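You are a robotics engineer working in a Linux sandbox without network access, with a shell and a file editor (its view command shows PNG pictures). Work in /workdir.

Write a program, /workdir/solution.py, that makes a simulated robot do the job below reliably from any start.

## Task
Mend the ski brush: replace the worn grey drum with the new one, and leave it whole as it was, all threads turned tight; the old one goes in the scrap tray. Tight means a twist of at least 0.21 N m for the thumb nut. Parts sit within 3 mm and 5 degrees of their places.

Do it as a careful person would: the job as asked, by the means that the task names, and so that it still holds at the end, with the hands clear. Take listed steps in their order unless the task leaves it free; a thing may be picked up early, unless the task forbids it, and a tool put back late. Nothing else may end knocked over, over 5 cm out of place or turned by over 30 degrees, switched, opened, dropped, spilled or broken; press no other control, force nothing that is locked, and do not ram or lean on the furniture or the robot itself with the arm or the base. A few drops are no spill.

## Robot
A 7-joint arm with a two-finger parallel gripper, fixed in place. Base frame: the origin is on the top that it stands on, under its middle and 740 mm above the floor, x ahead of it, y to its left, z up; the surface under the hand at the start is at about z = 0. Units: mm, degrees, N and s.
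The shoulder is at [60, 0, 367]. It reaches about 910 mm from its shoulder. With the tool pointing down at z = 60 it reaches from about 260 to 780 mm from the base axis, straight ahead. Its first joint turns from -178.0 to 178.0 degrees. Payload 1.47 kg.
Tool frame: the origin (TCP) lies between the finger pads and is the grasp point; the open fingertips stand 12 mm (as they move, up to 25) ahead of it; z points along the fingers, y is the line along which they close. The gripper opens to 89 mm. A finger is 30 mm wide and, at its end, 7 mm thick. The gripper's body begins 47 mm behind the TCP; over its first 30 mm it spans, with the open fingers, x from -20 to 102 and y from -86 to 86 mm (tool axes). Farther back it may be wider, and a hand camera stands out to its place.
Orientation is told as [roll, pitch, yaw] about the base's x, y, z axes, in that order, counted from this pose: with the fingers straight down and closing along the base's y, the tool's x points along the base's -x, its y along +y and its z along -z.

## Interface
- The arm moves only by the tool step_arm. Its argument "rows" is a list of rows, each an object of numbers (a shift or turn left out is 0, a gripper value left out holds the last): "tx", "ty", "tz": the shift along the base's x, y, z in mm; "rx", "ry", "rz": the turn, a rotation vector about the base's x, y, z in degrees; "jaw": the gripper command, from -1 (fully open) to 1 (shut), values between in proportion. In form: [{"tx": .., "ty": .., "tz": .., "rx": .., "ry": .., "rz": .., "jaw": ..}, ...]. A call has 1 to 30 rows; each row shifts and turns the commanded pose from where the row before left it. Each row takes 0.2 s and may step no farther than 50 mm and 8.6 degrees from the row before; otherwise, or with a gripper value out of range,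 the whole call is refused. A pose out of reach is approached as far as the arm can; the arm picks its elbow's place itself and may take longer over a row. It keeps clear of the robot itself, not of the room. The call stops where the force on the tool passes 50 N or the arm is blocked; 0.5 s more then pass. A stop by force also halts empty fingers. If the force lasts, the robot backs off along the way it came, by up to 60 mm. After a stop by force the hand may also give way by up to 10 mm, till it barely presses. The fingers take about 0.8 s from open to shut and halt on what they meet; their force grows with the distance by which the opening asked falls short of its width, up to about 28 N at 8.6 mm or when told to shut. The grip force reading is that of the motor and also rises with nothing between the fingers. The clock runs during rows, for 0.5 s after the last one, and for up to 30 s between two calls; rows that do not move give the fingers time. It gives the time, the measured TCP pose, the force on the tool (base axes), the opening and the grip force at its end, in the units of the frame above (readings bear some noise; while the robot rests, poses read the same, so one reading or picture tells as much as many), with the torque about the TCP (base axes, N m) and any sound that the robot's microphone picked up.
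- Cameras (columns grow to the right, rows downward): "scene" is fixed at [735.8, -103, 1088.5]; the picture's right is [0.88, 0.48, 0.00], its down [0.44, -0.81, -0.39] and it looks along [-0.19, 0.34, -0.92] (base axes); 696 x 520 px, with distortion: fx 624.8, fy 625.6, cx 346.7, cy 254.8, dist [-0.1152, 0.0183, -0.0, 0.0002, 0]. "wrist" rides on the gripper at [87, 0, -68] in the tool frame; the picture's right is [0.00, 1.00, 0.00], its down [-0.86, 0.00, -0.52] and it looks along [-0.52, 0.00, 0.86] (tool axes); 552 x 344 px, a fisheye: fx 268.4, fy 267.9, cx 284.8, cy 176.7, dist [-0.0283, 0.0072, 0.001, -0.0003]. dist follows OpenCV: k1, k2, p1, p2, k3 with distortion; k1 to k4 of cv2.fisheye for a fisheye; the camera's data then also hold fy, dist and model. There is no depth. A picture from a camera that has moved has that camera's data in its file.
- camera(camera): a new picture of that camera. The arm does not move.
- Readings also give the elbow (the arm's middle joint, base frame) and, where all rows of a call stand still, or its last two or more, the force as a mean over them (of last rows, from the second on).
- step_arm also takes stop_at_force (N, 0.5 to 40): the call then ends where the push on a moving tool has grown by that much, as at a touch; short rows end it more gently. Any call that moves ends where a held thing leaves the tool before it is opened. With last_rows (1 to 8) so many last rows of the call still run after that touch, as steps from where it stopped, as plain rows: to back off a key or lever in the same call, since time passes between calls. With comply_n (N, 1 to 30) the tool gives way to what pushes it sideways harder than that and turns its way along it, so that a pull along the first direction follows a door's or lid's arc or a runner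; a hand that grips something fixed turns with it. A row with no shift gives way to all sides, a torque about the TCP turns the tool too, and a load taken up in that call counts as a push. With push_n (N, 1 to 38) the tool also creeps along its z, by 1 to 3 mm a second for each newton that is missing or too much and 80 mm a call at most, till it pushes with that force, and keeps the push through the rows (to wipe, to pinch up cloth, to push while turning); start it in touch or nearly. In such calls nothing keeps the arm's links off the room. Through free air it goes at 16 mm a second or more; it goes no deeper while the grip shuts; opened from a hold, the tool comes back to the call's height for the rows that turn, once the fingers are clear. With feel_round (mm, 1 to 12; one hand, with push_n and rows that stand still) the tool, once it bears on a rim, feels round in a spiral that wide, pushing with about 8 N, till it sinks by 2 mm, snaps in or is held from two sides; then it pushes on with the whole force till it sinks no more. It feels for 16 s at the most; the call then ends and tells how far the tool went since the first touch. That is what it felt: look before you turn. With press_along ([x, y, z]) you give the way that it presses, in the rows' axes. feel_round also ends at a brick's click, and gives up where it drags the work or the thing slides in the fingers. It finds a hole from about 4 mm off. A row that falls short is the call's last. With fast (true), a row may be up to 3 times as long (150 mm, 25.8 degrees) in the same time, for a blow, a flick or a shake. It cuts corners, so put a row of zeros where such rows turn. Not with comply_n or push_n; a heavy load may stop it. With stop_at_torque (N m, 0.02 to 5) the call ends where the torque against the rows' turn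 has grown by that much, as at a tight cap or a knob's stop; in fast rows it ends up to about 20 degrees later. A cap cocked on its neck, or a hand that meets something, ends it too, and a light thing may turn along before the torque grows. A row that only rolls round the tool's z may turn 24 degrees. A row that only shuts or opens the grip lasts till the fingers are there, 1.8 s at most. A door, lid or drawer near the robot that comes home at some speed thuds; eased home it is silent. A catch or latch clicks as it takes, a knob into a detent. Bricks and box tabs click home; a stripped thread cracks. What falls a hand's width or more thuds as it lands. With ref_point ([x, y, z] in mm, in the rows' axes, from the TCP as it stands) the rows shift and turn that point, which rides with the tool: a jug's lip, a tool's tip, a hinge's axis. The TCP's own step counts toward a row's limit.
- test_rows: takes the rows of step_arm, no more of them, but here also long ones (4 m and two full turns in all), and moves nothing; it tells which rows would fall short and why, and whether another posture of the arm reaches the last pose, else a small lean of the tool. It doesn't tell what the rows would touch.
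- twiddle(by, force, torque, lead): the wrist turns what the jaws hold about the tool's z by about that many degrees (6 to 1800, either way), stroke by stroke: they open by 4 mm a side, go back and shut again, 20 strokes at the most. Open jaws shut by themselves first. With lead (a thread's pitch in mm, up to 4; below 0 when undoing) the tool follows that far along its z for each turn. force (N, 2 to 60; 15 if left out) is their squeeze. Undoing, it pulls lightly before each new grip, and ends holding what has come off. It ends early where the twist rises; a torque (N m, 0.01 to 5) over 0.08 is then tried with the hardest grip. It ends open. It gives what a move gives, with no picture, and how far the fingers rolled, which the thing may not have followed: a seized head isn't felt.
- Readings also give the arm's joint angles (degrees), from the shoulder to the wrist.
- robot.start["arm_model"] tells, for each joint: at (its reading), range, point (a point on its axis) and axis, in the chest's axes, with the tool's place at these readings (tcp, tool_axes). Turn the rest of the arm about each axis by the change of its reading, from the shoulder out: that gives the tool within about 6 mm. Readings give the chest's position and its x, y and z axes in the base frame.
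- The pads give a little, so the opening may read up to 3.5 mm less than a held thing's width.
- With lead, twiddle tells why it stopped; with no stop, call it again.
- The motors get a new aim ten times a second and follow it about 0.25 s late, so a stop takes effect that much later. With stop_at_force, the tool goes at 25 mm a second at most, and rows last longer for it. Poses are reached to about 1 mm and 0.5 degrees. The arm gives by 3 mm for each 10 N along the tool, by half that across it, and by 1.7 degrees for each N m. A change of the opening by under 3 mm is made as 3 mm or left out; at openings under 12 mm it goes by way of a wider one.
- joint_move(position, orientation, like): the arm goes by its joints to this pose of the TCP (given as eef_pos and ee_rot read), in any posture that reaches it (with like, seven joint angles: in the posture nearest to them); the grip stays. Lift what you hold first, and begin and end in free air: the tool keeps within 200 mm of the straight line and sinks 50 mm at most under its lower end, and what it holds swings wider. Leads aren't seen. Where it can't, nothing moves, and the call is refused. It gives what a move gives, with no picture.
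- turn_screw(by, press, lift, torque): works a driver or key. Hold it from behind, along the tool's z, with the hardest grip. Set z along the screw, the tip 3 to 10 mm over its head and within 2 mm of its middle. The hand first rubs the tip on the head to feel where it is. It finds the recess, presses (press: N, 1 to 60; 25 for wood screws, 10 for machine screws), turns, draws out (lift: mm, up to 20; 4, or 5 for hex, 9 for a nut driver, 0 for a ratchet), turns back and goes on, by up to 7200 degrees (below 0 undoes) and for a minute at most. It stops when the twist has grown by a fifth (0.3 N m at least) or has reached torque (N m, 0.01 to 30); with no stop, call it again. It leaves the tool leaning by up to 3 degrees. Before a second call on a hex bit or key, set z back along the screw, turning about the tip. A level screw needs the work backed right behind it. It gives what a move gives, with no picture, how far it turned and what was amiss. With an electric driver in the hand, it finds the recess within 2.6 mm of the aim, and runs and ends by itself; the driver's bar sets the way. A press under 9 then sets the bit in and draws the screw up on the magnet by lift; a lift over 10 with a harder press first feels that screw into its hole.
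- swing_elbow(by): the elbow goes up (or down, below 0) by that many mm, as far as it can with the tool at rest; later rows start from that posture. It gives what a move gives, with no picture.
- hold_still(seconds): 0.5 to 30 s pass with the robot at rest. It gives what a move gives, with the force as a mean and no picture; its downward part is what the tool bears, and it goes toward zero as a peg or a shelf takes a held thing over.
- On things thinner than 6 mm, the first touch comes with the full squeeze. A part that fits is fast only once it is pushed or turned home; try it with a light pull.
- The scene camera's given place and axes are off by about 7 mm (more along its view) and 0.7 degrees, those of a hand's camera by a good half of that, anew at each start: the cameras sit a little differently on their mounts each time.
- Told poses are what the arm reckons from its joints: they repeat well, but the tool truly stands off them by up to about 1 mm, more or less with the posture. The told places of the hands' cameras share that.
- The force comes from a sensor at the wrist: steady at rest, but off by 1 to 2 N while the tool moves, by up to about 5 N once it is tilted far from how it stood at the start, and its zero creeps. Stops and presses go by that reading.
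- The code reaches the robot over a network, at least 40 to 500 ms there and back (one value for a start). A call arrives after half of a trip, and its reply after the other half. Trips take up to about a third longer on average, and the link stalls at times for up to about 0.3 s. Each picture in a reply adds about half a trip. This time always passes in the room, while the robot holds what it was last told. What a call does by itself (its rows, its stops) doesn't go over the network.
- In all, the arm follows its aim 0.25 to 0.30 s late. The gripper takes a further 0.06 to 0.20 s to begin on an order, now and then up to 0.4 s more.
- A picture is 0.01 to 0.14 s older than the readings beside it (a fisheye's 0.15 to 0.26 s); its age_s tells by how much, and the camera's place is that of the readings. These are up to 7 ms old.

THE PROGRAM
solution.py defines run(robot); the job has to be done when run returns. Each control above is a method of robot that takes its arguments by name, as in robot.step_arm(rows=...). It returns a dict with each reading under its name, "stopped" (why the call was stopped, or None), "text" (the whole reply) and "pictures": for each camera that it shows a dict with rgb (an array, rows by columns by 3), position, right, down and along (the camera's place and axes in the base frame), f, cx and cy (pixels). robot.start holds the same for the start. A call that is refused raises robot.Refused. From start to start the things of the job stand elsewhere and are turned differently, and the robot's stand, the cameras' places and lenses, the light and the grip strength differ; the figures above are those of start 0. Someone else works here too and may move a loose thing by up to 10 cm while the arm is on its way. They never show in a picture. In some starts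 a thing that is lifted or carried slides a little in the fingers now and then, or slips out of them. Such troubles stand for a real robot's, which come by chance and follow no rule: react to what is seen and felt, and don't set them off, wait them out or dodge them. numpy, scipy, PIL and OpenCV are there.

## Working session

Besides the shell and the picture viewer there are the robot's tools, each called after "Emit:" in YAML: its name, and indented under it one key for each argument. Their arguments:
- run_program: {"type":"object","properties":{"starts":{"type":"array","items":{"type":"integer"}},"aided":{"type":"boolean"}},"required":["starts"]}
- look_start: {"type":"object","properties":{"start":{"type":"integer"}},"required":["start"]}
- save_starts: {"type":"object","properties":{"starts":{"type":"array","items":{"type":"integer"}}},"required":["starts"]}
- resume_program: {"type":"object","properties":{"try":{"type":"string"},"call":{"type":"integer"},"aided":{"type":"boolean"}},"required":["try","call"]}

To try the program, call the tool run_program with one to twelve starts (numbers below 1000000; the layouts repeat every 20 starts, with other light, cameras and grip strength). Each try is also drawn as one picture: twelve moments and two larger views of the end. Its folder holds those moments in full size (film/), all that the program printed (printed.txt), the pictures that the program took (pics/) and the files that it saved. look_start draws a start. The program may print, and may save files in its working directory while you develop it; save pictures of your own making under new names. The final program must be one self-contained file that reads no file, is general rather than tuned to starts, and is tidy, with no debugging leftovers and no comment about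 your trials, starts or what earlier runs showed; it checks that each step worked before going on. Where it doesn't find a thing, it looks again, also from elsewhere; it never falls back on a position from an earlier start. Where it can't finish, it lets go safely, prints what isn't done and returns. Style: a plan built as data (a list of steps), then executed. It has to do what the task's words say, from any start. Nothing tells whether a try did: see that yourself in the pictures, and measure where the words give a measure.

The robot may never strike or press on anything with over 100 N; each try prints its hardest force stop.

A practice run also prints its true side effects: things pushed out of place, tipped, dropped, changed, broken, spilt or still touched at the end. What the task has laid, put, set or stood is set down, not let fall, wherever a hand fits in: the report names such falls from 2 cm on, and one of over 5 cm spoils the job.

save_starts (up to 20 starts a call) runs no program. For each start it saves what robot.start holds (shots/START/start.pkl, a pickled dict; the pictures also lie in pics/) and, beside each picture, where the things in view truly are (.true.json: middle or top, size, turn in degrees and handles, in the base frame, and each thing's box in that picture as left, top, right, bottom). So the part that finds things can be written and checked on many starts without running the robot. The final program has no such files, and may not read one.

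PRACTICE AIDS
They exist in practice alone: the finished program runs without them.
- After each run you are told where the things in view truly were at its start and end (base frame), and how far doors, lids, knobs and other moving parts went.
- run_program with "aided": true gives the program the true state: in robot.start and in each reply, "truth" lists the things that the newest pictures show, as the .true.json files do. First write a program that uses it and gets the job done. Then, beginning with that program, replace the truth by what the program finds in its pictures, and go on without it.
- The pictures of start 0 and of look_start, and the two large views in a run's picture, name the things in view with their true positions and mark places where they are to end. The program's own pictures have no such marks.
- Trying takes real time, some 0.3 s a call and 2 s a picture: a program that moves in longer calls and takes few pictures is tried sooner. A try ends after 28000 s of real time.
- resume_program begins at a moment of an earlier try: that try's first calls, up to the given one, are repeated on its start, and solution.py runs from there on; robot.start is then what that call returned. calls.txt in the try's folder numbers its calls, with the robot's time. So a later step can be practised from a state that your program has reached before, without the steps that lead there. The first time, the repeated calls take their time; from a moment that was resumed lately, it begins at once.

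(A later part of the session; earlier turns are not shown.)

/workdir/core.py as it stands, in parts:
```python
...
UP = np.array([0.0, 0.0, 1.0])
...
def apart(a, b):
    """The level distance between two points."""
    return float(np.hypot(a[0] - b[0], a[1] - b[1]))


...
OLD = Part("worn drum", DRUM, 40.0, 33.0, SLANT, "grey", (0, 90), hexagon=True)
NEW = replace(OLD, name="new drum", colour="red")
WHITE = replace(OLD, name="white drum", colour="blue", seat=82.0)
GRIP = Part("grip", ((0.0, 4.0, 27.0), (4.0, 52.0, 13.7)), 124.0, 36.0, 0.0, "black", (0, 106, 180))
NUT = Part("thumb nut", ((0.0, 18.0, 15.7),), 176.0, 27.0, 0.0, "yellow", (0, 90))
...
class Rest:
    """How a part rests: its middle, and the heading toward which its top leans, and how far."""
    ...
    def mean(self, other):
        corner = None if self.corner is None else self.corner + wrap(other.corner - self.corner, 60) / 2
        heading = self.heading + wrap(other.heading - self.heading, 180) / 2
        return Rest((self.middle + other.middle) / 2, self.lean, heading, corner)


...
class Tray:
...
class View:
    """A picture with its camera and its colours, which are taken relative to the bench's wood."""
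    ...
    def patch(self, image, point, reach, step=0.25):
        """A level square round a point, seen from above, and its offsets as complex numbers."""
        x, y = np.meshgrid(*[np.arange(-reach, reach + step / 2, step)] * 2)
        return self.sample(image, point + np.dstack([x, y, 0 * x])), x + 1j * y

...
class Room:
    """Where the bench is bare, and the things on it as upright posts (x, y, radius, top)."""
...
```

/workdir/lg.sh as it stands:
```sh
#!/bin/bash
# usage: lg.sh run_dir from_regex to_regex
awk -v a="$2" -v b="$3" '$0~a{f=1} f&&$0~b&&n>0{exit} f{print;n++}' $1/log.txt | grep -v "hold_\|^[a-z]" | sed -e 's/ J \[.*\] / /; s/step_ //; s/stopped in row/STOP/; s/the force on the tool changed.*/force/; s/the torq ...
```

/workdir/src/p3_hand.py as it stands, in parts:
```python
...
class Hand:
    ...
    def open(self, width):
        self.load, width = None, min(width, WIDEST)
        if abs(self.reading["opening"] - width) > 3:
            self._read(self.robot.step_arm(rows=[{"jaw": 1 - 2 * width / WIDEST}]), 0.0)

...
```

View /workdir/v/a.png

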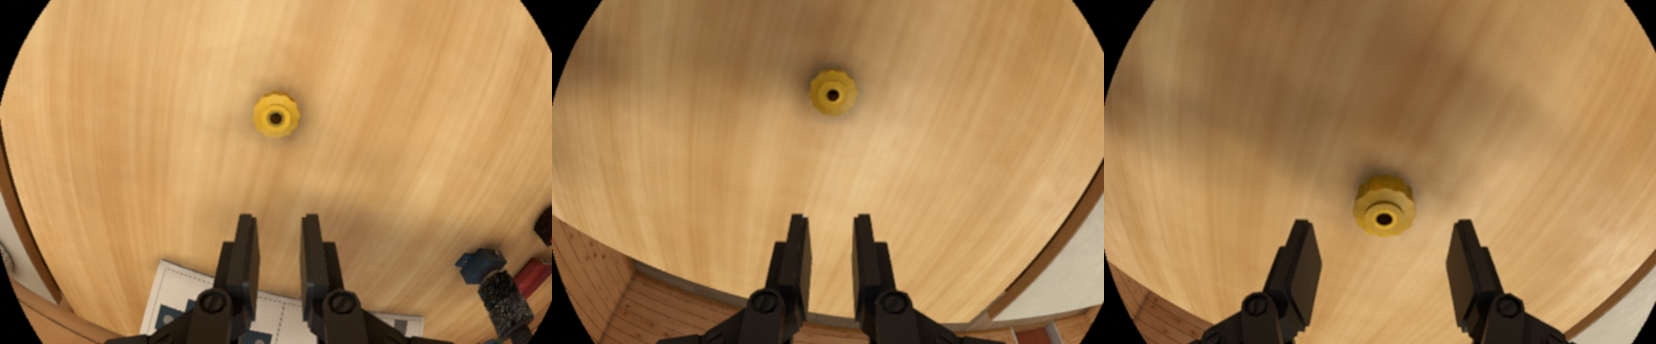

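```bash
cd /workdir && python - <<'E'
from PIL import Image
import numpy as np, cv2
fs=['012_start4/pics/156_wrist.png','012_start4/pics/161_wrist.png','012_start4/pics/166_wrist.png','012_start2/pics/287_wrist.png','012_start2/pics/292_wrist.png','012_start2/pics/297_wrist.png','012_start4/pics/026_wrist.png','012_start4/pics/037_wrist.png','012_start4/pics/350_wrist.png']
W=np.zeros((400*3,400*3,3),np.uint8)
for i,f in enumerate(fs):
    im=np.array(Image.open('runs/'+f).convert('RGB')).astype(float)
    l=np.log(im+8); m=((l[...,1]-l[...,2])>0.95)&((l[...,0]-l[...,1])<0.45)
    n,lab,st,c=cv2.connectedComponentsWithStats(m.astype(np.uint8))
    k=1+np.argmax(st[1:,4]); x,y=c[k].astype(int)
    p=np.pad(im,((50,50),(50,50),(0,0)))[y:y+100,x:x+100].astype(np.uint8)
    W[i//3*400:i//3*400+400,i%3*400:i%3*400+400]=cv2.resize(p,None,fx=4,fy=4,interpolation=cv2.INTER_CUBIC)
Image.fromarray(W).save('v/a.png')
E
```

```text
(no output)
```

View /workdir/v/a.png

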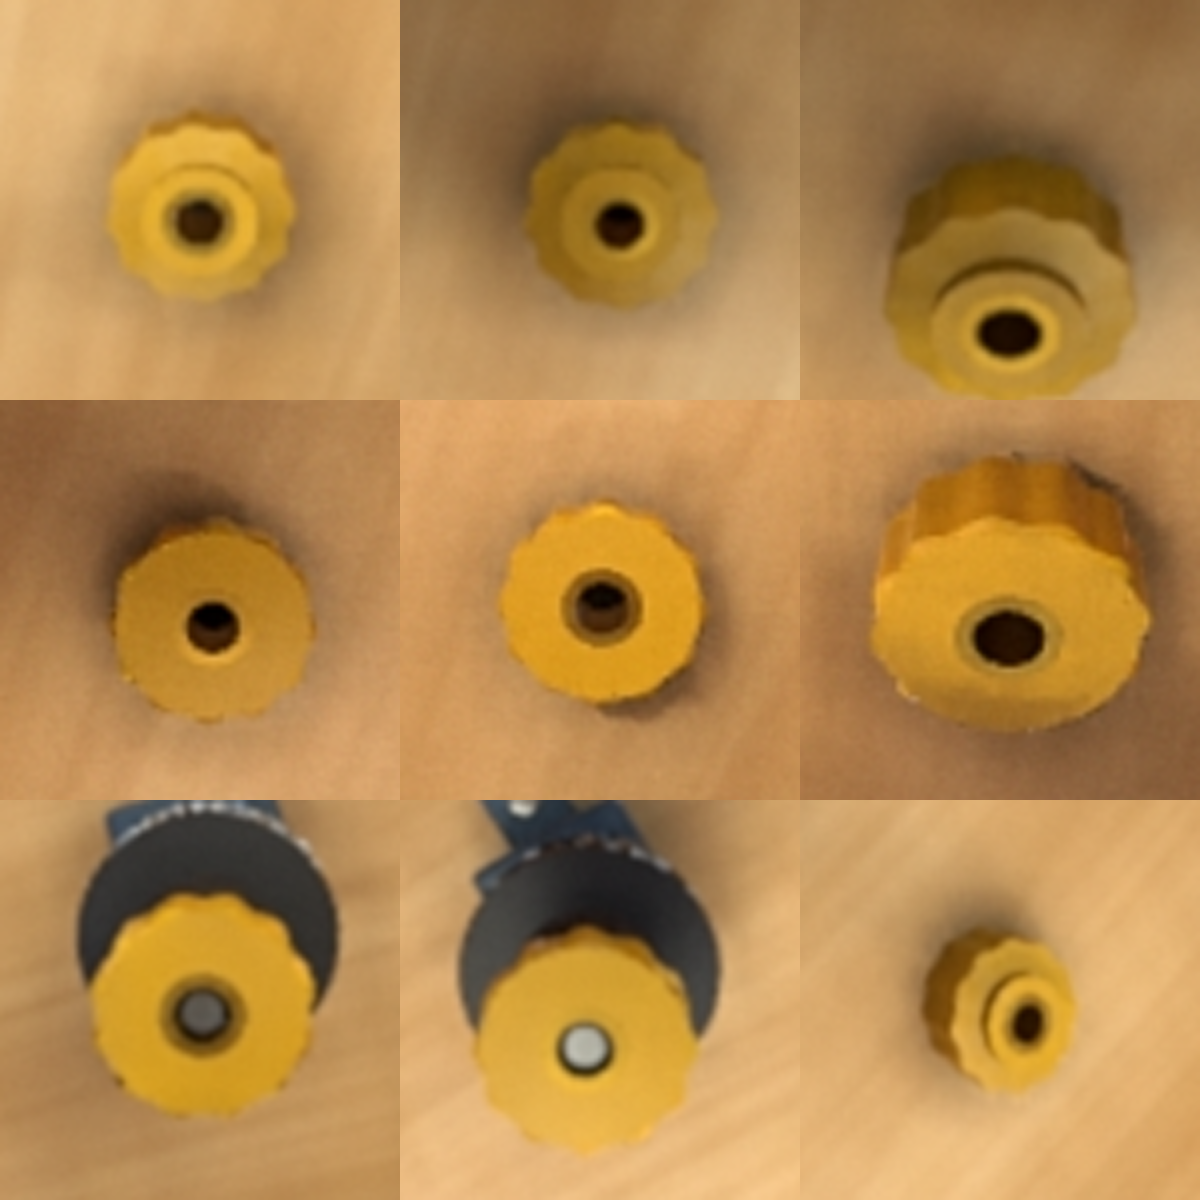

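```bash
cd /workdir && for d in runs/008_* runs/012_*; do echo == $d; cat $d/printed.txt | cut -c1-200; grep -h "left the tool" $d/log.txt | cut -c1-130; done; grep -h "< tighten" -B2 runs/012_*/log.txt | cut -c1-170
```

```text
== runs/008_start0
put on the new drum: the new drum is no longer where it was seen
tighten the thumb nut: the nut does not come tight
tighten the thumb nut: the nut does not come tight
tighten the thumb nut: the nut does not come tight
tighten the thumb nut: the nut does not come tight
tighten the thumb nut: the nut does not come tight
tighten the thumb nut: the nut does not come tight
tighten the thumb nut: the nut does not come tight
Not done: tighten the thumb nut; see that the worn drum is still in the tray; take the hand away
t 1186.5 calls 665 pics 37 cpu 17
== runs/008_start1
put on the grip: the grip is no longer where it was seen
tighten the thumb nut: the nut does not come tight
tighten the thumb nut: the nut does not come tight
tighten the thumb nut: the nut does not come tight
tighten the thumb nut: the nut does not come tight
tighten the thumb nut: the nut does not come tight
tighten the thumb nut: the nut does not come tight
tighten the thumb nut: the nut does not come tight
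Not done: tighten the thumb nut; see that the worn drum is still in the tray; take the hand away
t 1078.3 calls 587 pics 30 cpu 15
== runs/008_start10
tighten the thumb nut: the nut does not come tight
tighten the thumb nut: the nut does not come tight
tighten the thumb nut: the nut does not come tight
tighten the thumb nut: the nut does not come tight
tighten the thumb nut: the nut does not come tight
tighten the thumb nut: the nut does not come tight
tighten the thumb nut: the nut does not come tight
Not done: tighten the thumb nut; see that the worn drum is still in the tray; take the hand away
t 899.0 calls 580 pics 28 cpu 13
== runs/008_start8
put on the new drum: the new drum does not go down the shaft
tighten the thumb nut: the nut does not come tight
tighten the thumb nut: the nut does not come tight
tighten the thumb nut: the nut does not come tight
tighten the thumb nut: the nut does not come tight
tighten the thumb nut: the nut does not come tight
tighten the thumb nut: the nut does not come tight
tighten the thumb nut: the nut does not come tight
Not done: tighten the thumb nut; see that the worn drum is still in the tray; take the hand away
t 1179.8 calls 607 pics 30 cpu 16
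== runs/012_start17
put the worn drum in the scrap tray: the worn drum is out of reach
see that the worn drum is still in the tray: the worn drum is out of reach
The brush is mended and the worn drum is in the scrap tray.
t 710.2 calls 430 pics 47 cpu 25
== runs/012_start19
see that the worn drum is still in the tray: the worn drum is out of reach
The brush is mended and the worn drum is in the scrap tray.
t 622.5 calls 347 pics 37 cpu 22
== runs/012_start2
put on the white drum: the white drum is no longer where it was seen
The brush is mended and the worn drum is in the scrap tray.
t 585.0 calls 329 pics 32 cpu 19
== runs/012_start4
unscrew the thumb nut: the thumb nut is caught
unscrew the thumb nut: the thumb nut slipped out of the fingers
unscrew the thumb nut: the thumb nut slipped out of the fingers
put on the white drum: the white drum slipped out of the fingers
The brush is mended and the worn drum is in the scrap tray.
t 716.9 calls 402 pics 44 cpu 18
     # 141 step_ {'n': 8} t 230.9 [628.5, 176.6, 59.4] [0.1, -0.2, -61.9] F [-0.1, 0.1, 0.2] Mz 0.0 op 0.0 J [-22, 63, 51, 92, -58
     # 162 step_ {'stop_at_force': 5.0, 'n': 16} t 258.6 [534.5, 200.7, 61.5] [0.0, -0.2, 122.7] F [-0.4, -0.1, -0.2] Mz -0.01 op 
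     # 278 step_ {'n': 15} t 463.7 [293.1, 419.5, 112.2] [0.1, -41.8, -20.6] F [-0.3, 0.2, 0.6] Mz -0.04 op 6.4 J [21, 58, 66, 118
== runs/012_start5
The brush is mended and the worn drum is in the scrap tray.
t 580.4 calls 311 pics 29 cpu 14
== runs/012_start7
put on the white drum: the white drum slipped out of the fingers
The brush is mended and the worn drum is in the scrap tray.
t 606.1 calls 329 pics 32 cpu 17
     # 207 step_ {'n': 14} t 363.2 [395.9, 226.3, 132.3] [0.1, -41.9, -66.2] F [0.4, 0.4, -0.1] Mz -0.05 op 0.0 J [55, 23, -4, 126
     # 366 step_ {'n': 1} t 645.8 [169.3, -380.0, 202.0] [0.1, 0.3, -167.1] F [-1.7, 2.5, 2.8] Mz 0.14 op 31.2 J [20, 26, -95, 140, 37, 48, -114] 
     # 367 step_ {'n': 1} t 646.7 [169.3, -380.0, 201.9] [0.1, 0.3, -169.2] F [-1.3, -3.3, 0.4] Mz 0.37 op 31.2 J [20, 27, -95, 140, 37, 48, -113] 
   < tighten True
--
     # 300 step_ {'n': 1} t 547.3 [184.6, 423.6, 201.1] [0.1, -0.1, -33.4] F [-1.2, 0.7, -4.5] Mz 0.15 op 31.2 J [70, 6, 3, 133, -1, 41, -72] 
     # 301 step_ {'n': 1} t 548.2 [184.5, 423.6, 201.1] [0.1, -0.1, -35.0] F [0.0, 2.9, -9.0] Mz 0.36 op 31.2 J [71, 6, 3, 133, -1, 41, -71] 
   < tighten True
--
     # 311 step_ {'n': 1} t 555.7 [480.3, 269.7, 202.3] [0.0, 0.0, -72.9] F [0.5, 0.5, -0.3] Mz 0.21 op 31.3 J [44, 15, -12, 120, 4, 45, -78] 
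     # 312 step_ {'n': 1} t 556.5 [480.3, 269.7, 202.3] [0.0, -0.1, -74.4] F [0.7, 1.4, -5.2] Mz 0.4 op 31.3 J [45, 15, -12, 120, 4, 45, -76] 
   < tighten True
--
     # 384 step_ {'n': 1} t 687.0 [379.9, 269.7, 202.6] [0.1, 0.0, -58.9] F [0.6, -0.4, 0.7] Mz 0.29 op 31.7 J [-45, 32, 88, 135, -42, 52, -50] 
     # 385 step_ {'n': 1} t 687.9 [379.9, 269.8, 202.6] [0.1, 0.0, -61.0] F [-0.4, -1.4, 1.3] Mz 0.41 op 31.7 J [-45, 32, 88, 135, -42, 52, -48] 
   < tighten True
--
     # 293 step_ {'n': 1} t 551.2 [459.5, -148.2, 201.9] [0.1, 0.0, -121.4] F [0.0, 0.7, 1.2] Mz 0.31 op 30.8 J [76, -36, -93, 133, -46, 55, -45] 
     # 294 step_ {'n': 1} t 552.1 [459.5, -148.2, 201.9] [0.0, 0.1, -123.4] F [-2.4, 0.4, 2.3] Mz 0.45 op 30.8 J [76, -36, -93, 133, -46, 54, -44] 
   < tighten True
--
     # 311 step_ {'n': 1} t 577.3 [430.1, 120.4, 202.6] [0.0, -0.6, -74.8] F [4.8, -2.3, -0.8] Mz 0.28 op 31.6 J [80, -7, -62, 144, -11, 40, -79] 
     # 312 step_ {'n': 1} t 578.1 [430.2, 120.3, 202.6] [0.0, -0.3, -76.7] F [1.8, -2.7, -0.7] Mz 0.51 op 31.6 J [79, -7, -61, 144, -10, 40, -77] 
   < tighten True
```

```bash
cd /workdir && ./lg.sh runs/012_start17 "STEP 4 " "STEP 5 " 150 | grep -v "^# [0-9]* {" | head -90; cat maskview.py
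```

```text
STEP 4 after call 143
> scrap  worn drum
> find  worn drum
< find Rest([ 169.4 -380.    61. ] l0.0 h0 cNone)
< at_shaft Pose([ 169.4 -380.    73. ] d290 t42)
> grasp  worn drum Rest([ 169.4 -380.    61. ] l0.0 h0 cNone) Pose([ 169.4 -380.    73. ] d290 t42)
> lift  worn drum
> over_tray  worn drum 37.0 42.0
# 154 camera wrist pic 13 new[129.0, -271.0, 21.0]y0.0t0 white[187.0, -550.0, 21.0]y77.0t0 grip[32.0, -480.0, 26.0]y-130.0t0 nut[2.0, -344.0, 9.0]y126
< over_tray Pose([ 210.5 -147.7   37. ] d260 t42)
> set_down  worn drum Pose([ 210.5 -147.7   37. ] d260 t42) 4.0
> release  worn drum Rest([ 210.5 -147.7   25. ] l0.0 h0 cNone)
> find  worn drum
> examine  worn drum [ 210.5 -147.7   25. ]
# 162 camera wrist pic 14 new[129.0, -271.0, 21.0]y0.0t0 white[187.0, -550.0, 21.0]y77.0t0 grip[32.0, -480.0, 26.0]y-130.0t0 nut[2.0, -344.0, 9.0]y126
< spot Rest([  82.7 -111.7   27.5] l90 h98 cNone)
# 163 test would fall short: row 1, 2, 3, 4 (row 1: the arm would meet the robots body; short by 26.0 mm and 30.0 degrees; no clear posture reaches th
# 164 test would fall short: row 1, 2, 3 (row 1: the arm would meet the robots body; short by 65.0 mm and 36.0 degrees; no clear posture reaches the l
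# 165 test would fall short: row 1 (row 1: the arm would meet the robots body; short by 218.0 mm and 32.0 degrees; no clear posture reaches the last p
# 166 test would fall short: row 1, 2, 3, 4 (row 1: the arm would meet the robots body; short by 26.0 mm and 30.0 degrees; no clear posture reaches th
# 167 test would fall short: row 1, 2, 3 (row 1: the arm would meet the robots body; short by 65.0 mm and 36.0 degrees; no clear posture reaches the l
< examine Rest([  82.7 -111.7   27.5] l90 h98 cNone)
< find Rest([  82.7 -111.7   27.5] l90 h98 cNone)
> grasp_anyhow  worn drum Rest([  82.7 -111.7   27.5] l90 h98 cNone)
# 168 test would fall short: row 1, 2 (row 1: the arm would meet the robots body; short by 110.0 mm and 23.0 degrees; no clear posture reaches the las
# 169 test would fall short: row 1, 2 (row 1: the arm would meet the robots body; short by 110.0 mm and 13.0 degrees; no clear posture reaches the las
# 170 test would fall short: row 1, 2 (row 1: the arm would meet the robots body; short by 111.0 mm and 34.0 degrees; no clear posture reaches the las
# 171 test would fall short: row 1, 2 (row 1: the arm would meet the robots body; short by 110.0 mm and 4.0 degrees; no clear posture reaches the last
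# 172 test would fall short: row 1, 2 (row 1: the arm would meet the robots body; short by 111.0 mm and 43.0 degrees; no clear posture reaches the las
# 173 test would fall short: row 1, 2 (row 1: the arm would meet the robots body; short by 110.0 mm and 6.0 degrees; no clear posture reaches the last
# 174 test would fall short: row 1, 2 (row 1: the arm would meet the robots body; short by 111.0 mm and 52.0 degrees; no clear posture reaches the las
# 175 test would fall short: row 1, 2, 3 (row 1: the arm would meet the robots body; short by 54.0 mm and 31.0 degrees; no clear posture reaches the l
# 176 test would fall short: row 1, 2, 3 (row 1: the arm would meet the robots body; short by 51.0 mm and 34.0 degrees; no clear posture reaches the l
# 177 test would fall short: row 1, 2, 3 (row 1: the arm would meet the robots body; short by 51.0 mm and 38.0 degrees; no clear posture reaches the l
# 178 test would fall short: row 1, 2, 3 (row 1: the arm would meet the robots body; short by 51.0 mm and 42.0 degrees; no clear posture reaches the l
# 179 test would fall short: row 1, 2, 3 (row 1: the arm would meet the robots body; short by 51.0 mm and 47.0 degrees; no clear posture reaches the l
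<! grasp_anyhow Trouble(the worn drum is out of reach)
<! scrap Trouble(the worn drum is out of reach)
> recover 
> scrap  worn drum
> find  worn drum
> examine  worn drum [  82.7 -111.7   27.5]
# 182 test would fall short: row 1 (row 1: the arm would meet the robots body; short by 200.0 mm and 19.0 degrees; no clear posture reaches the last p
# 183 test would fall short: row 4 (row 4: the arm would meet the robots body; short by 41.0 mm and 45.0 degrees; no clear posture reaches the last po
# 184 test would fall short: row 1, 2 (row 1: the arm would meet the robots body; short by 96.0 mm and 49.0 degrees; no clear posture reaches the last
# 185 test would fall short: row 1 (row 1: the arm would meet the robots body; short by 200.0 mm and 19.0 degrees; no clear posture reaches the last p
# 186 test would fall short: row 4 (row 4: the arm would meet the robots body; short by 41.0 mm and 45.0 degrees; no clear posture reaches the last po
# 187 test would fall short: row 1, 2 (row 1: the arm would meet the robots body; short by 96.0 mm and 49.0 degrees; no clear posture reaches the last
# 188 camera scene pic 15 new[129.0, -271.0, 21.0]y0.0t0 white[187.0, -550.0, 21.0]y77.0t0 grip[32.0, -480.0, 26.0]y-130.0t0 nut[2.0, -344.0, 9.0]y126
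< spot Rest([529.9  38.2  21. ] l0 h67 cNone)
> examine  worn drum [529.9  38.2  21. ]
# 192 camera wrist pic 16 new[129.0, -271.0, 21.0]y0.0t0 white[187.0, -550.0, 21.0]y77.0t0 grip[32.0, -480.0, 26.0]y-130.0t0 nut[2.0, -344.0, 9.0]y126
< spot None
# 196 camera wrist pic 17 new[129.0, -271.0, 21.0]y0.0t0 white[187.0, -550.0, 21.0]y77.0t0 grip[32.0, -480.0, 26.0]y-130.0t0 nut[2.0, -344.0, 9.0]y126
< spot None
# 199 camera wrist pic 18 new[129.0, -271.0, 21.0]y0.0t0 white[187.0, -550.0, 21.0]y77.0t0 grip[32.0, -480.0, 26.0]y-130.0t0 nut[2.0, -344.0, 9.0]y126
< spot Rest([-165.3  -79.9   27.5] l90 h95 cNone)
> examine  worn drum [-165.3  -79.9   27.5]
# 203 camera wrist pic 19 new[129.0, -271.0, 21.0]y0.0t0 white[187.0, -550.0, 21.0]y77.0t0 grip[32.0, -480.0, 26.0]y-130.0t0 nut[2.0, -344.0, 9.0]y126
< spot None
# 207 camera wrist pic 20 new[129.0, -271.0, 21.0]y0.0t0 white[187.0, -550.0, 21.0]y77.0t0 grip[32.0, -480.0, 26.0]y-130.0t0 nut[2.0, -344.0, 9.0]y126
< spot None
# 210 camera wrist pic 21 new[129.0, -271.0, 21.0]y0.0t0 white[187.0, -550.0, 21.0]y77.0t0 grip[32.0, -480.0, 26.0]y-130.0t0 nut[2.0, -344.0, 9.0]y126
< spot Rest([ 210.6 -149.9   31.5] l90 h167 cNone)
> examine  worn drum [ 210.6 -149.9   31.5]
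# 211 test would fall short: row 2 (row 2: the arm would meet the robots body; short by 23.0 mm and 3.0 degrees; another posture of the arm reaches th
# 215 camera wrist pic 22 new[129.0, -271.0, 21.0]y0.0t0 white[187.0, -550.0, 21.0]y77.0t0 grip[32.0, -480.0, 26.0]y-130.0t0 nut[2.0, -344.0, 9.0]y126
< spot Rest([ 209.9 -147.1   25. ] l0 h5 cNone)
# 216 test would fall short: row 2 (row 2: the arm would meet the robots body; short by 33.0 mm and 46.0 degrees; another posture of the arm reaches t
# 217 test would fall short: row 3, 4 (row 3: the arm would meet the robots body; short by 4.0 mm and 9.0 degrees; another posture of the arm reaches 
# 221 camera wrist pic 23 new[129.0, -271.0, 21.0]y0.0t0 white[187.0, -550.0, 21.0]y77.0t0 grip[32.0, -480.0, 26.0]y-130.0t0 nut[2.0, -344.0, 9.0]y126
< spot Rest([ 209.7 -147.    25. ] l0 h9 cNone)
< examine Rest([ 209.8 -147.    25. ] l0 h7 cNone)
< find Rest([ 209.8 -147.    25. ] l0 h7 cNone)
import sys, pickle
from PIL import Image
exec(open('src/p1_model.py').read()+open('src/p2_view.py').read())
out=sys.argv[1]; cols=int(sys.argv[2]); sc=float(sys.argv[3]); ims=[]
def load(f):
    if f.endswith('pkl'): return list(pickle.load(open(f,'rb'))['pictures'].values())[0]
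    import json
    p=json.load(open(f[:-4]+'.json')); p={k:(np.array(v) if isinstance(v,list) else v) for k,v in p.items()}
    p['rgb']=np.array(Image.open(f).convert('RGB')); return p
for f in sys.argv[4:]:
    v=View(load(f)); im=v.rgb.astype(np.uint8); m=np.full_like(im,255)
    m[v.wood]=(200,170,120); m[v.dark]=(0,0,0); m[v.yellow]=(255,255,0); m[v.red]=(255,0,0); m[v.blue]=(0,0,255)
    ims+= [cv2.resize(x,None,fx=sc,fy=sc,interpolation=cv2.INTER_AREA) for x in (im,m)]
h=max(i.shape[0] for i in ims); w=max(i.shape[1] for i in ims)
M=np.zeros((h*((len(ims)+cols-1)//cols),w*cols,3),np.uint8)
for k,i in enumerate(ims): M[k//cols*h:k//cols*h+i.shape[0],k%cols*w:k%cols*w+i.shape[1]]=i
Image.fromarray(M).save(out)
```

```bash
cd /workdir && ls runs/012_start17/pics/*.png | sed -n 14,26p; python maskview.py v/a.png 4 0.8 $(ls runs/012_start17/pics/*.png | sed -n '16,17p;22,25p')
```

```text
runs/012_start17/pics/175_wrist.png
runs/012_start17/pics/187_wrist.png
runs/012_start17/pics/196_wrist.png
runs/012_start17/pics/222_scene.png
runs/012_start17/pics/226_wrist.png
runs/012_start17/pics/230_wrist.png
runs/012_start17/pics/234_wrist.png
runs/012_start17/pics/238_wrist.png
runs/012_start17/pics/242_wrist.png
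runs/012_start17/pics/246_wrist.png
runs/012_start17/pics/251_wrist.png
runs/012_start17/pics/257_wrist.png
runs/012_start17/pics/261_wrist.png
```

View /workdir/v/a.png

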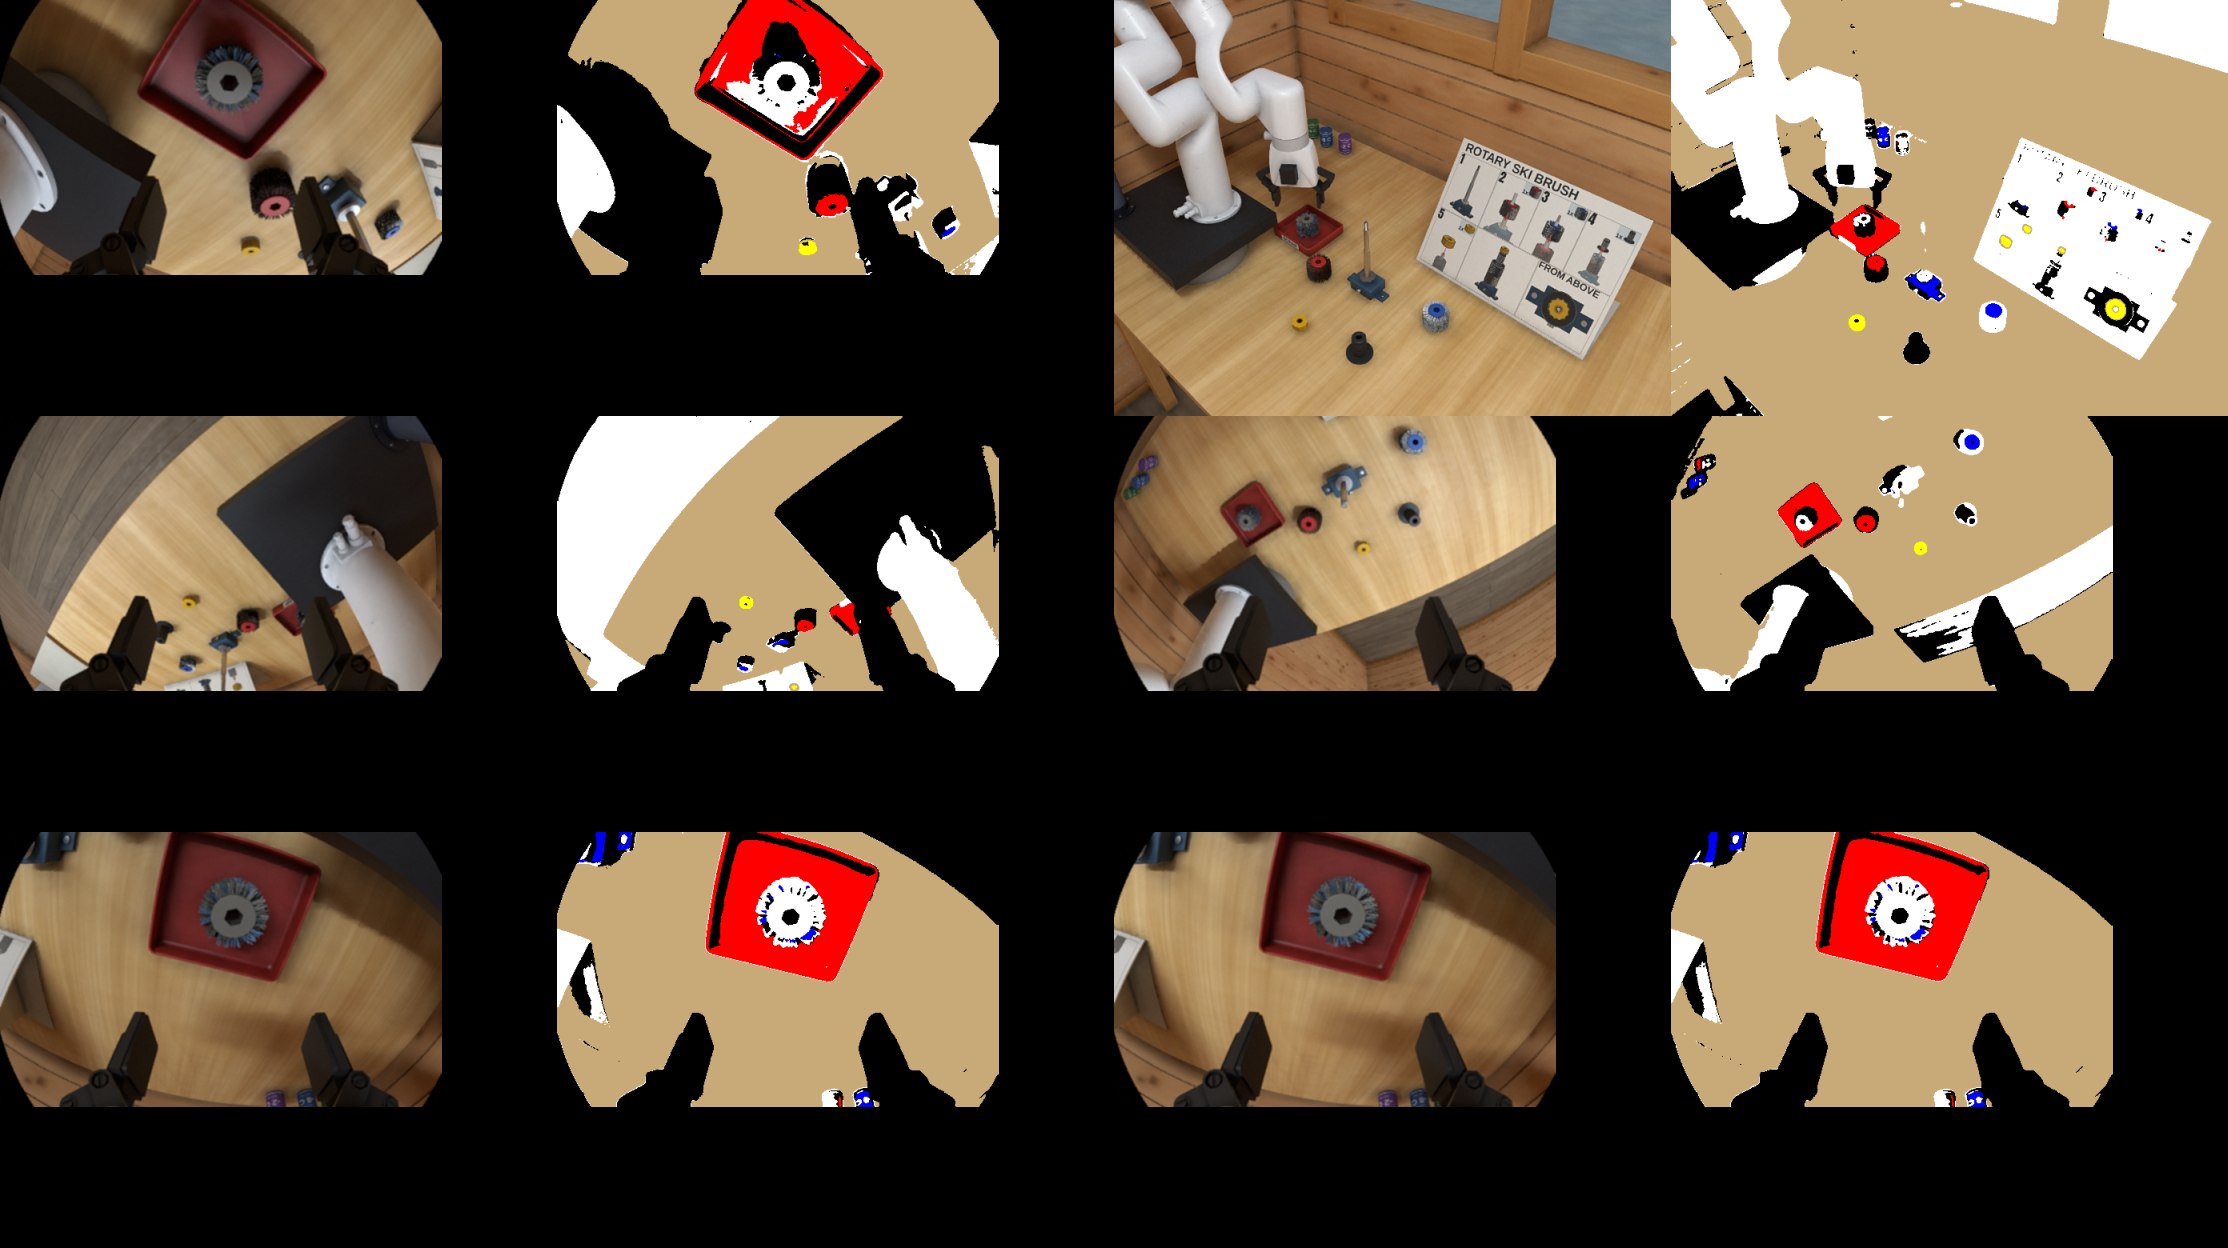

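```bash
cd /workdir && cat > lib1.py <<'E'
import sys, pickle, json, glob, re
from PIL import Image
exec(open('/workdir/core.py').read())
np.set_printoptions(precision=2, suppress=True, linewidth=200)
PARTS = {p.name: p for p in (OLD, NEW, WHITE, GRIP, NUT)}
SHORT = dict(old=OLD, new=NEW, white=WHITE, grip=GRIP, nut=NUT)
def load(f):
    p=json.load(open(f[:-4]+'.json')); p={k:(np.array(v) if isinstance(v,list) else v) for k,v in p.items()}
    p['rgb']=np.array(Image.open(f).convert('RGB')); return p
def state(run,k):
    d=pickle.load(open(f'{run}/state{k}.pkl','rb')); room=Room.__new__(Room); room.__dict__.update(d['room'])
    room.rests={PARTS[n]:Rest(**r) for n,r in d['room']['rests'].items()}; room.tray=Tray(**d['room']['tray'])
    return room,d['mount']
def pics(run):
    """(file, step, truth dict, follows) for each picture the program took"""
    files=sorted(glob.glob(run+'/pics/*.png'),key=lambda f:int(f.split('/')[-1].split('_')[0]))
    files=[f for f in files if not f.split('/')[-1].startswith('000')]
    out=[];step=0;lines=open(run+'/log.txt').read().split('\n');part=None
    for i,l in enumerate(lines):
        m=re.match(r'\s*STEP (\d+)',l)
        if m: step=int(m[1])
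        m=re.match(r'\s*> (examine|grasp|find)\s+(worn drum|new drum|white drum|grip|thumb nut)',l)
        if m: part=PARTS[m[2]]
        m=re.match(r'\s*# \d+ camera \w+ pic (\d+)',l)
        if m:
            tr={n:(np.array(eval(c)),float(y),float(t)) for n,c,y,t in re.findall(r'(\w+)(\[[^\]]*\])y(-?[\d.]+)t(\d+)',l)}
            out.append((files[int(m[1])-1],step,tr,part,lines[i+1].strip()))
    return out
def chan(v):
    logs = np.log(cv2.GaussianBlur(v.rgb, (0, 0), 0.7) + 8)
    rg, gb, light = logs[..., 0] - logs[..., 1], logs[..., 1] - logs[..., 2], logs.mean(-1)
    woody = (rg > 0.05) & (rg < 0.45) & (gb > 0.22) & (gb < 0.7) & (light > np.percentile(light, 50))
    return [c - np.median(c[woody]) for c in (rg, gb, light)]
def mont(ims,cols,out='v/a.png'):
    h=max(i.shape[0] for i in ims); w=max(i.shape[1] for i in ims)
    M=np.zeros((h*((len(ims)+cols-1)//cols),w*cols,3),np.uint8)
    for k,i in enumerate(ims): M[k//cols*h:k//cols*h+i.shape[0],k%cols*w:k%cols*w+i.shape[1]]=i
    Image.fromarray(M).save(out)
E
cat > t8.py <<'E'
from lib1 import *
ims=[]
for run in sorted(glob.glob('runs/012_*'))+sorted(glob.glob('runs/008_*')):
    room,mount=state(run,5); n=0
    for f,step,tr,part,nxt in pics(run):
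        if part is OLD and 'spot' in nxt and 'wrist' in f:
            v=View(load(f),mount); c=room.tray.middle
            if apart(v.position,c)>160 or v.position[2]>300: continue
            rg,gb,li=chan(v)
            a=np.dstack([v.patch(v.rgb[...,k],c+20*UP,90,1.0)[0] for k in range(3)]).astype(np.uint8)
            r=v.patch(rg,c+20*UP,90,1.0)[0]; g=v.patch(gb,c+20*UP,90,1.0)[0]
            m=np.full_like(a,255); m[r>-0.08]=(0,200,0); m[(r>0)]=(255,200,0); m[(r>0.08)]=(255,120,0); m[r>0.25]=(255,0,0); m[(r-g)<0.2]//=2
            ims+=[a,m]; n+=1
            if n>=3: break
mont(ims,12)
E
python t8.py
```

```text
Traceback (most recent call last):
  File "/workdir/t8.py", line 4, in <module>
    room,mount=state(run,5); n=0
               ~~~~~^^^^^^^
  File "/workdir/lib1.py", line 11, in state
    d=pickle.load(open(f'{run}/state{k}.pkl','rb')); room=Room.__new__(Room); room.__dict__.update(d['room'])
                  ~~~~^^^^^^^^^^^^^^^^^^^^^^^^^^^^
FileNotFoundError: [Errno 2] No such file or directory: 'runs/008_start0/state5.pkl'
```

View /workdir/v/a.png

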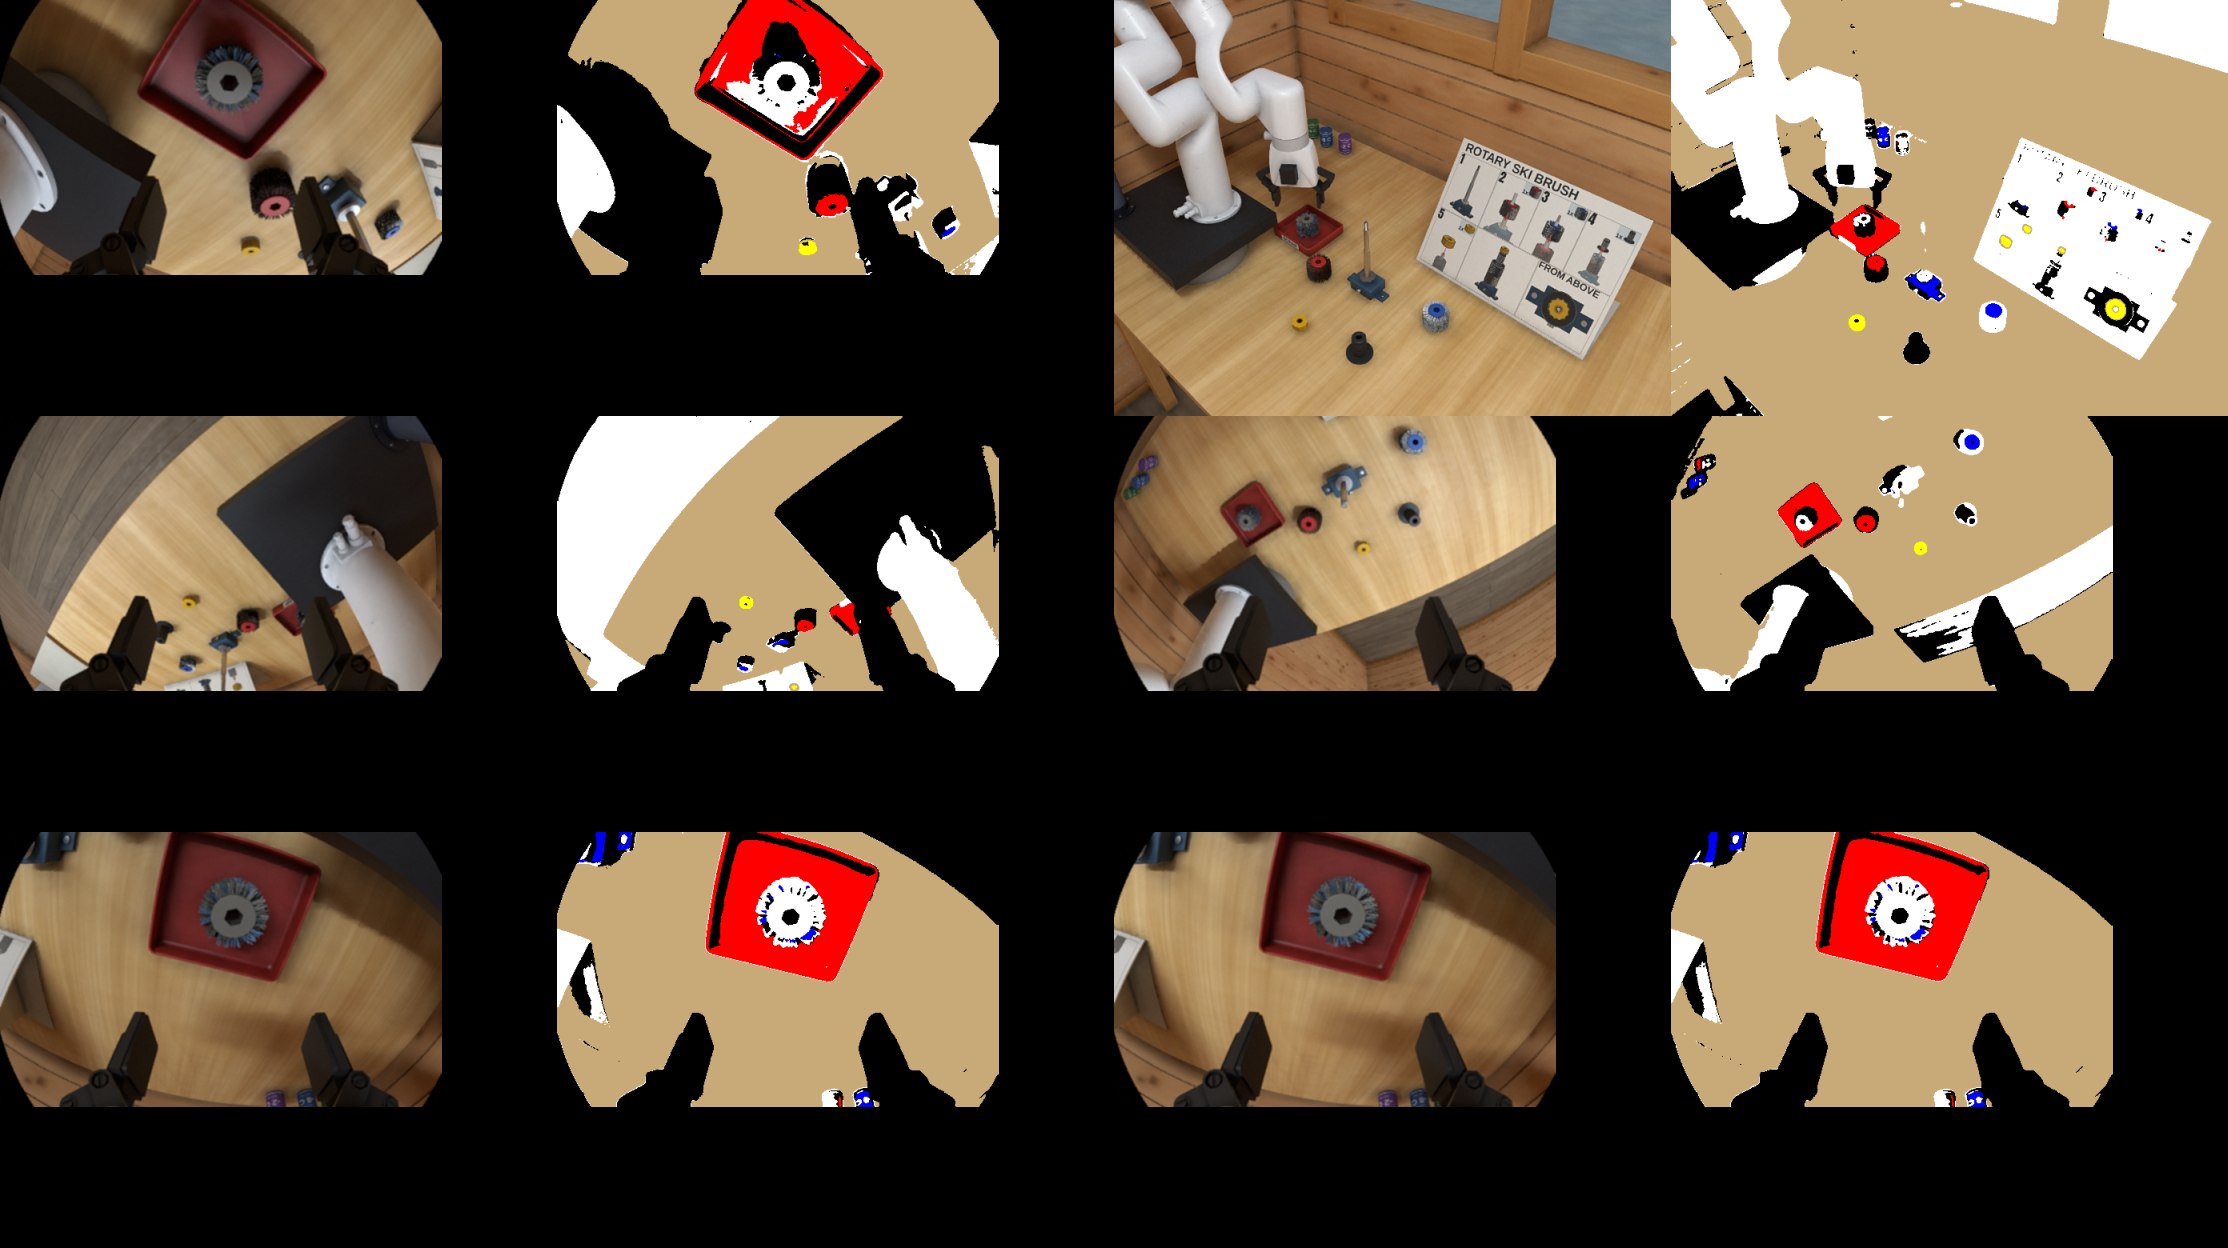

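```bash
cd /workdir && sed -i "s/+sorted(glob.glob('runs\/008_\*'))//" t8.py && python t8.py && echo ok
```

```text
ok
```

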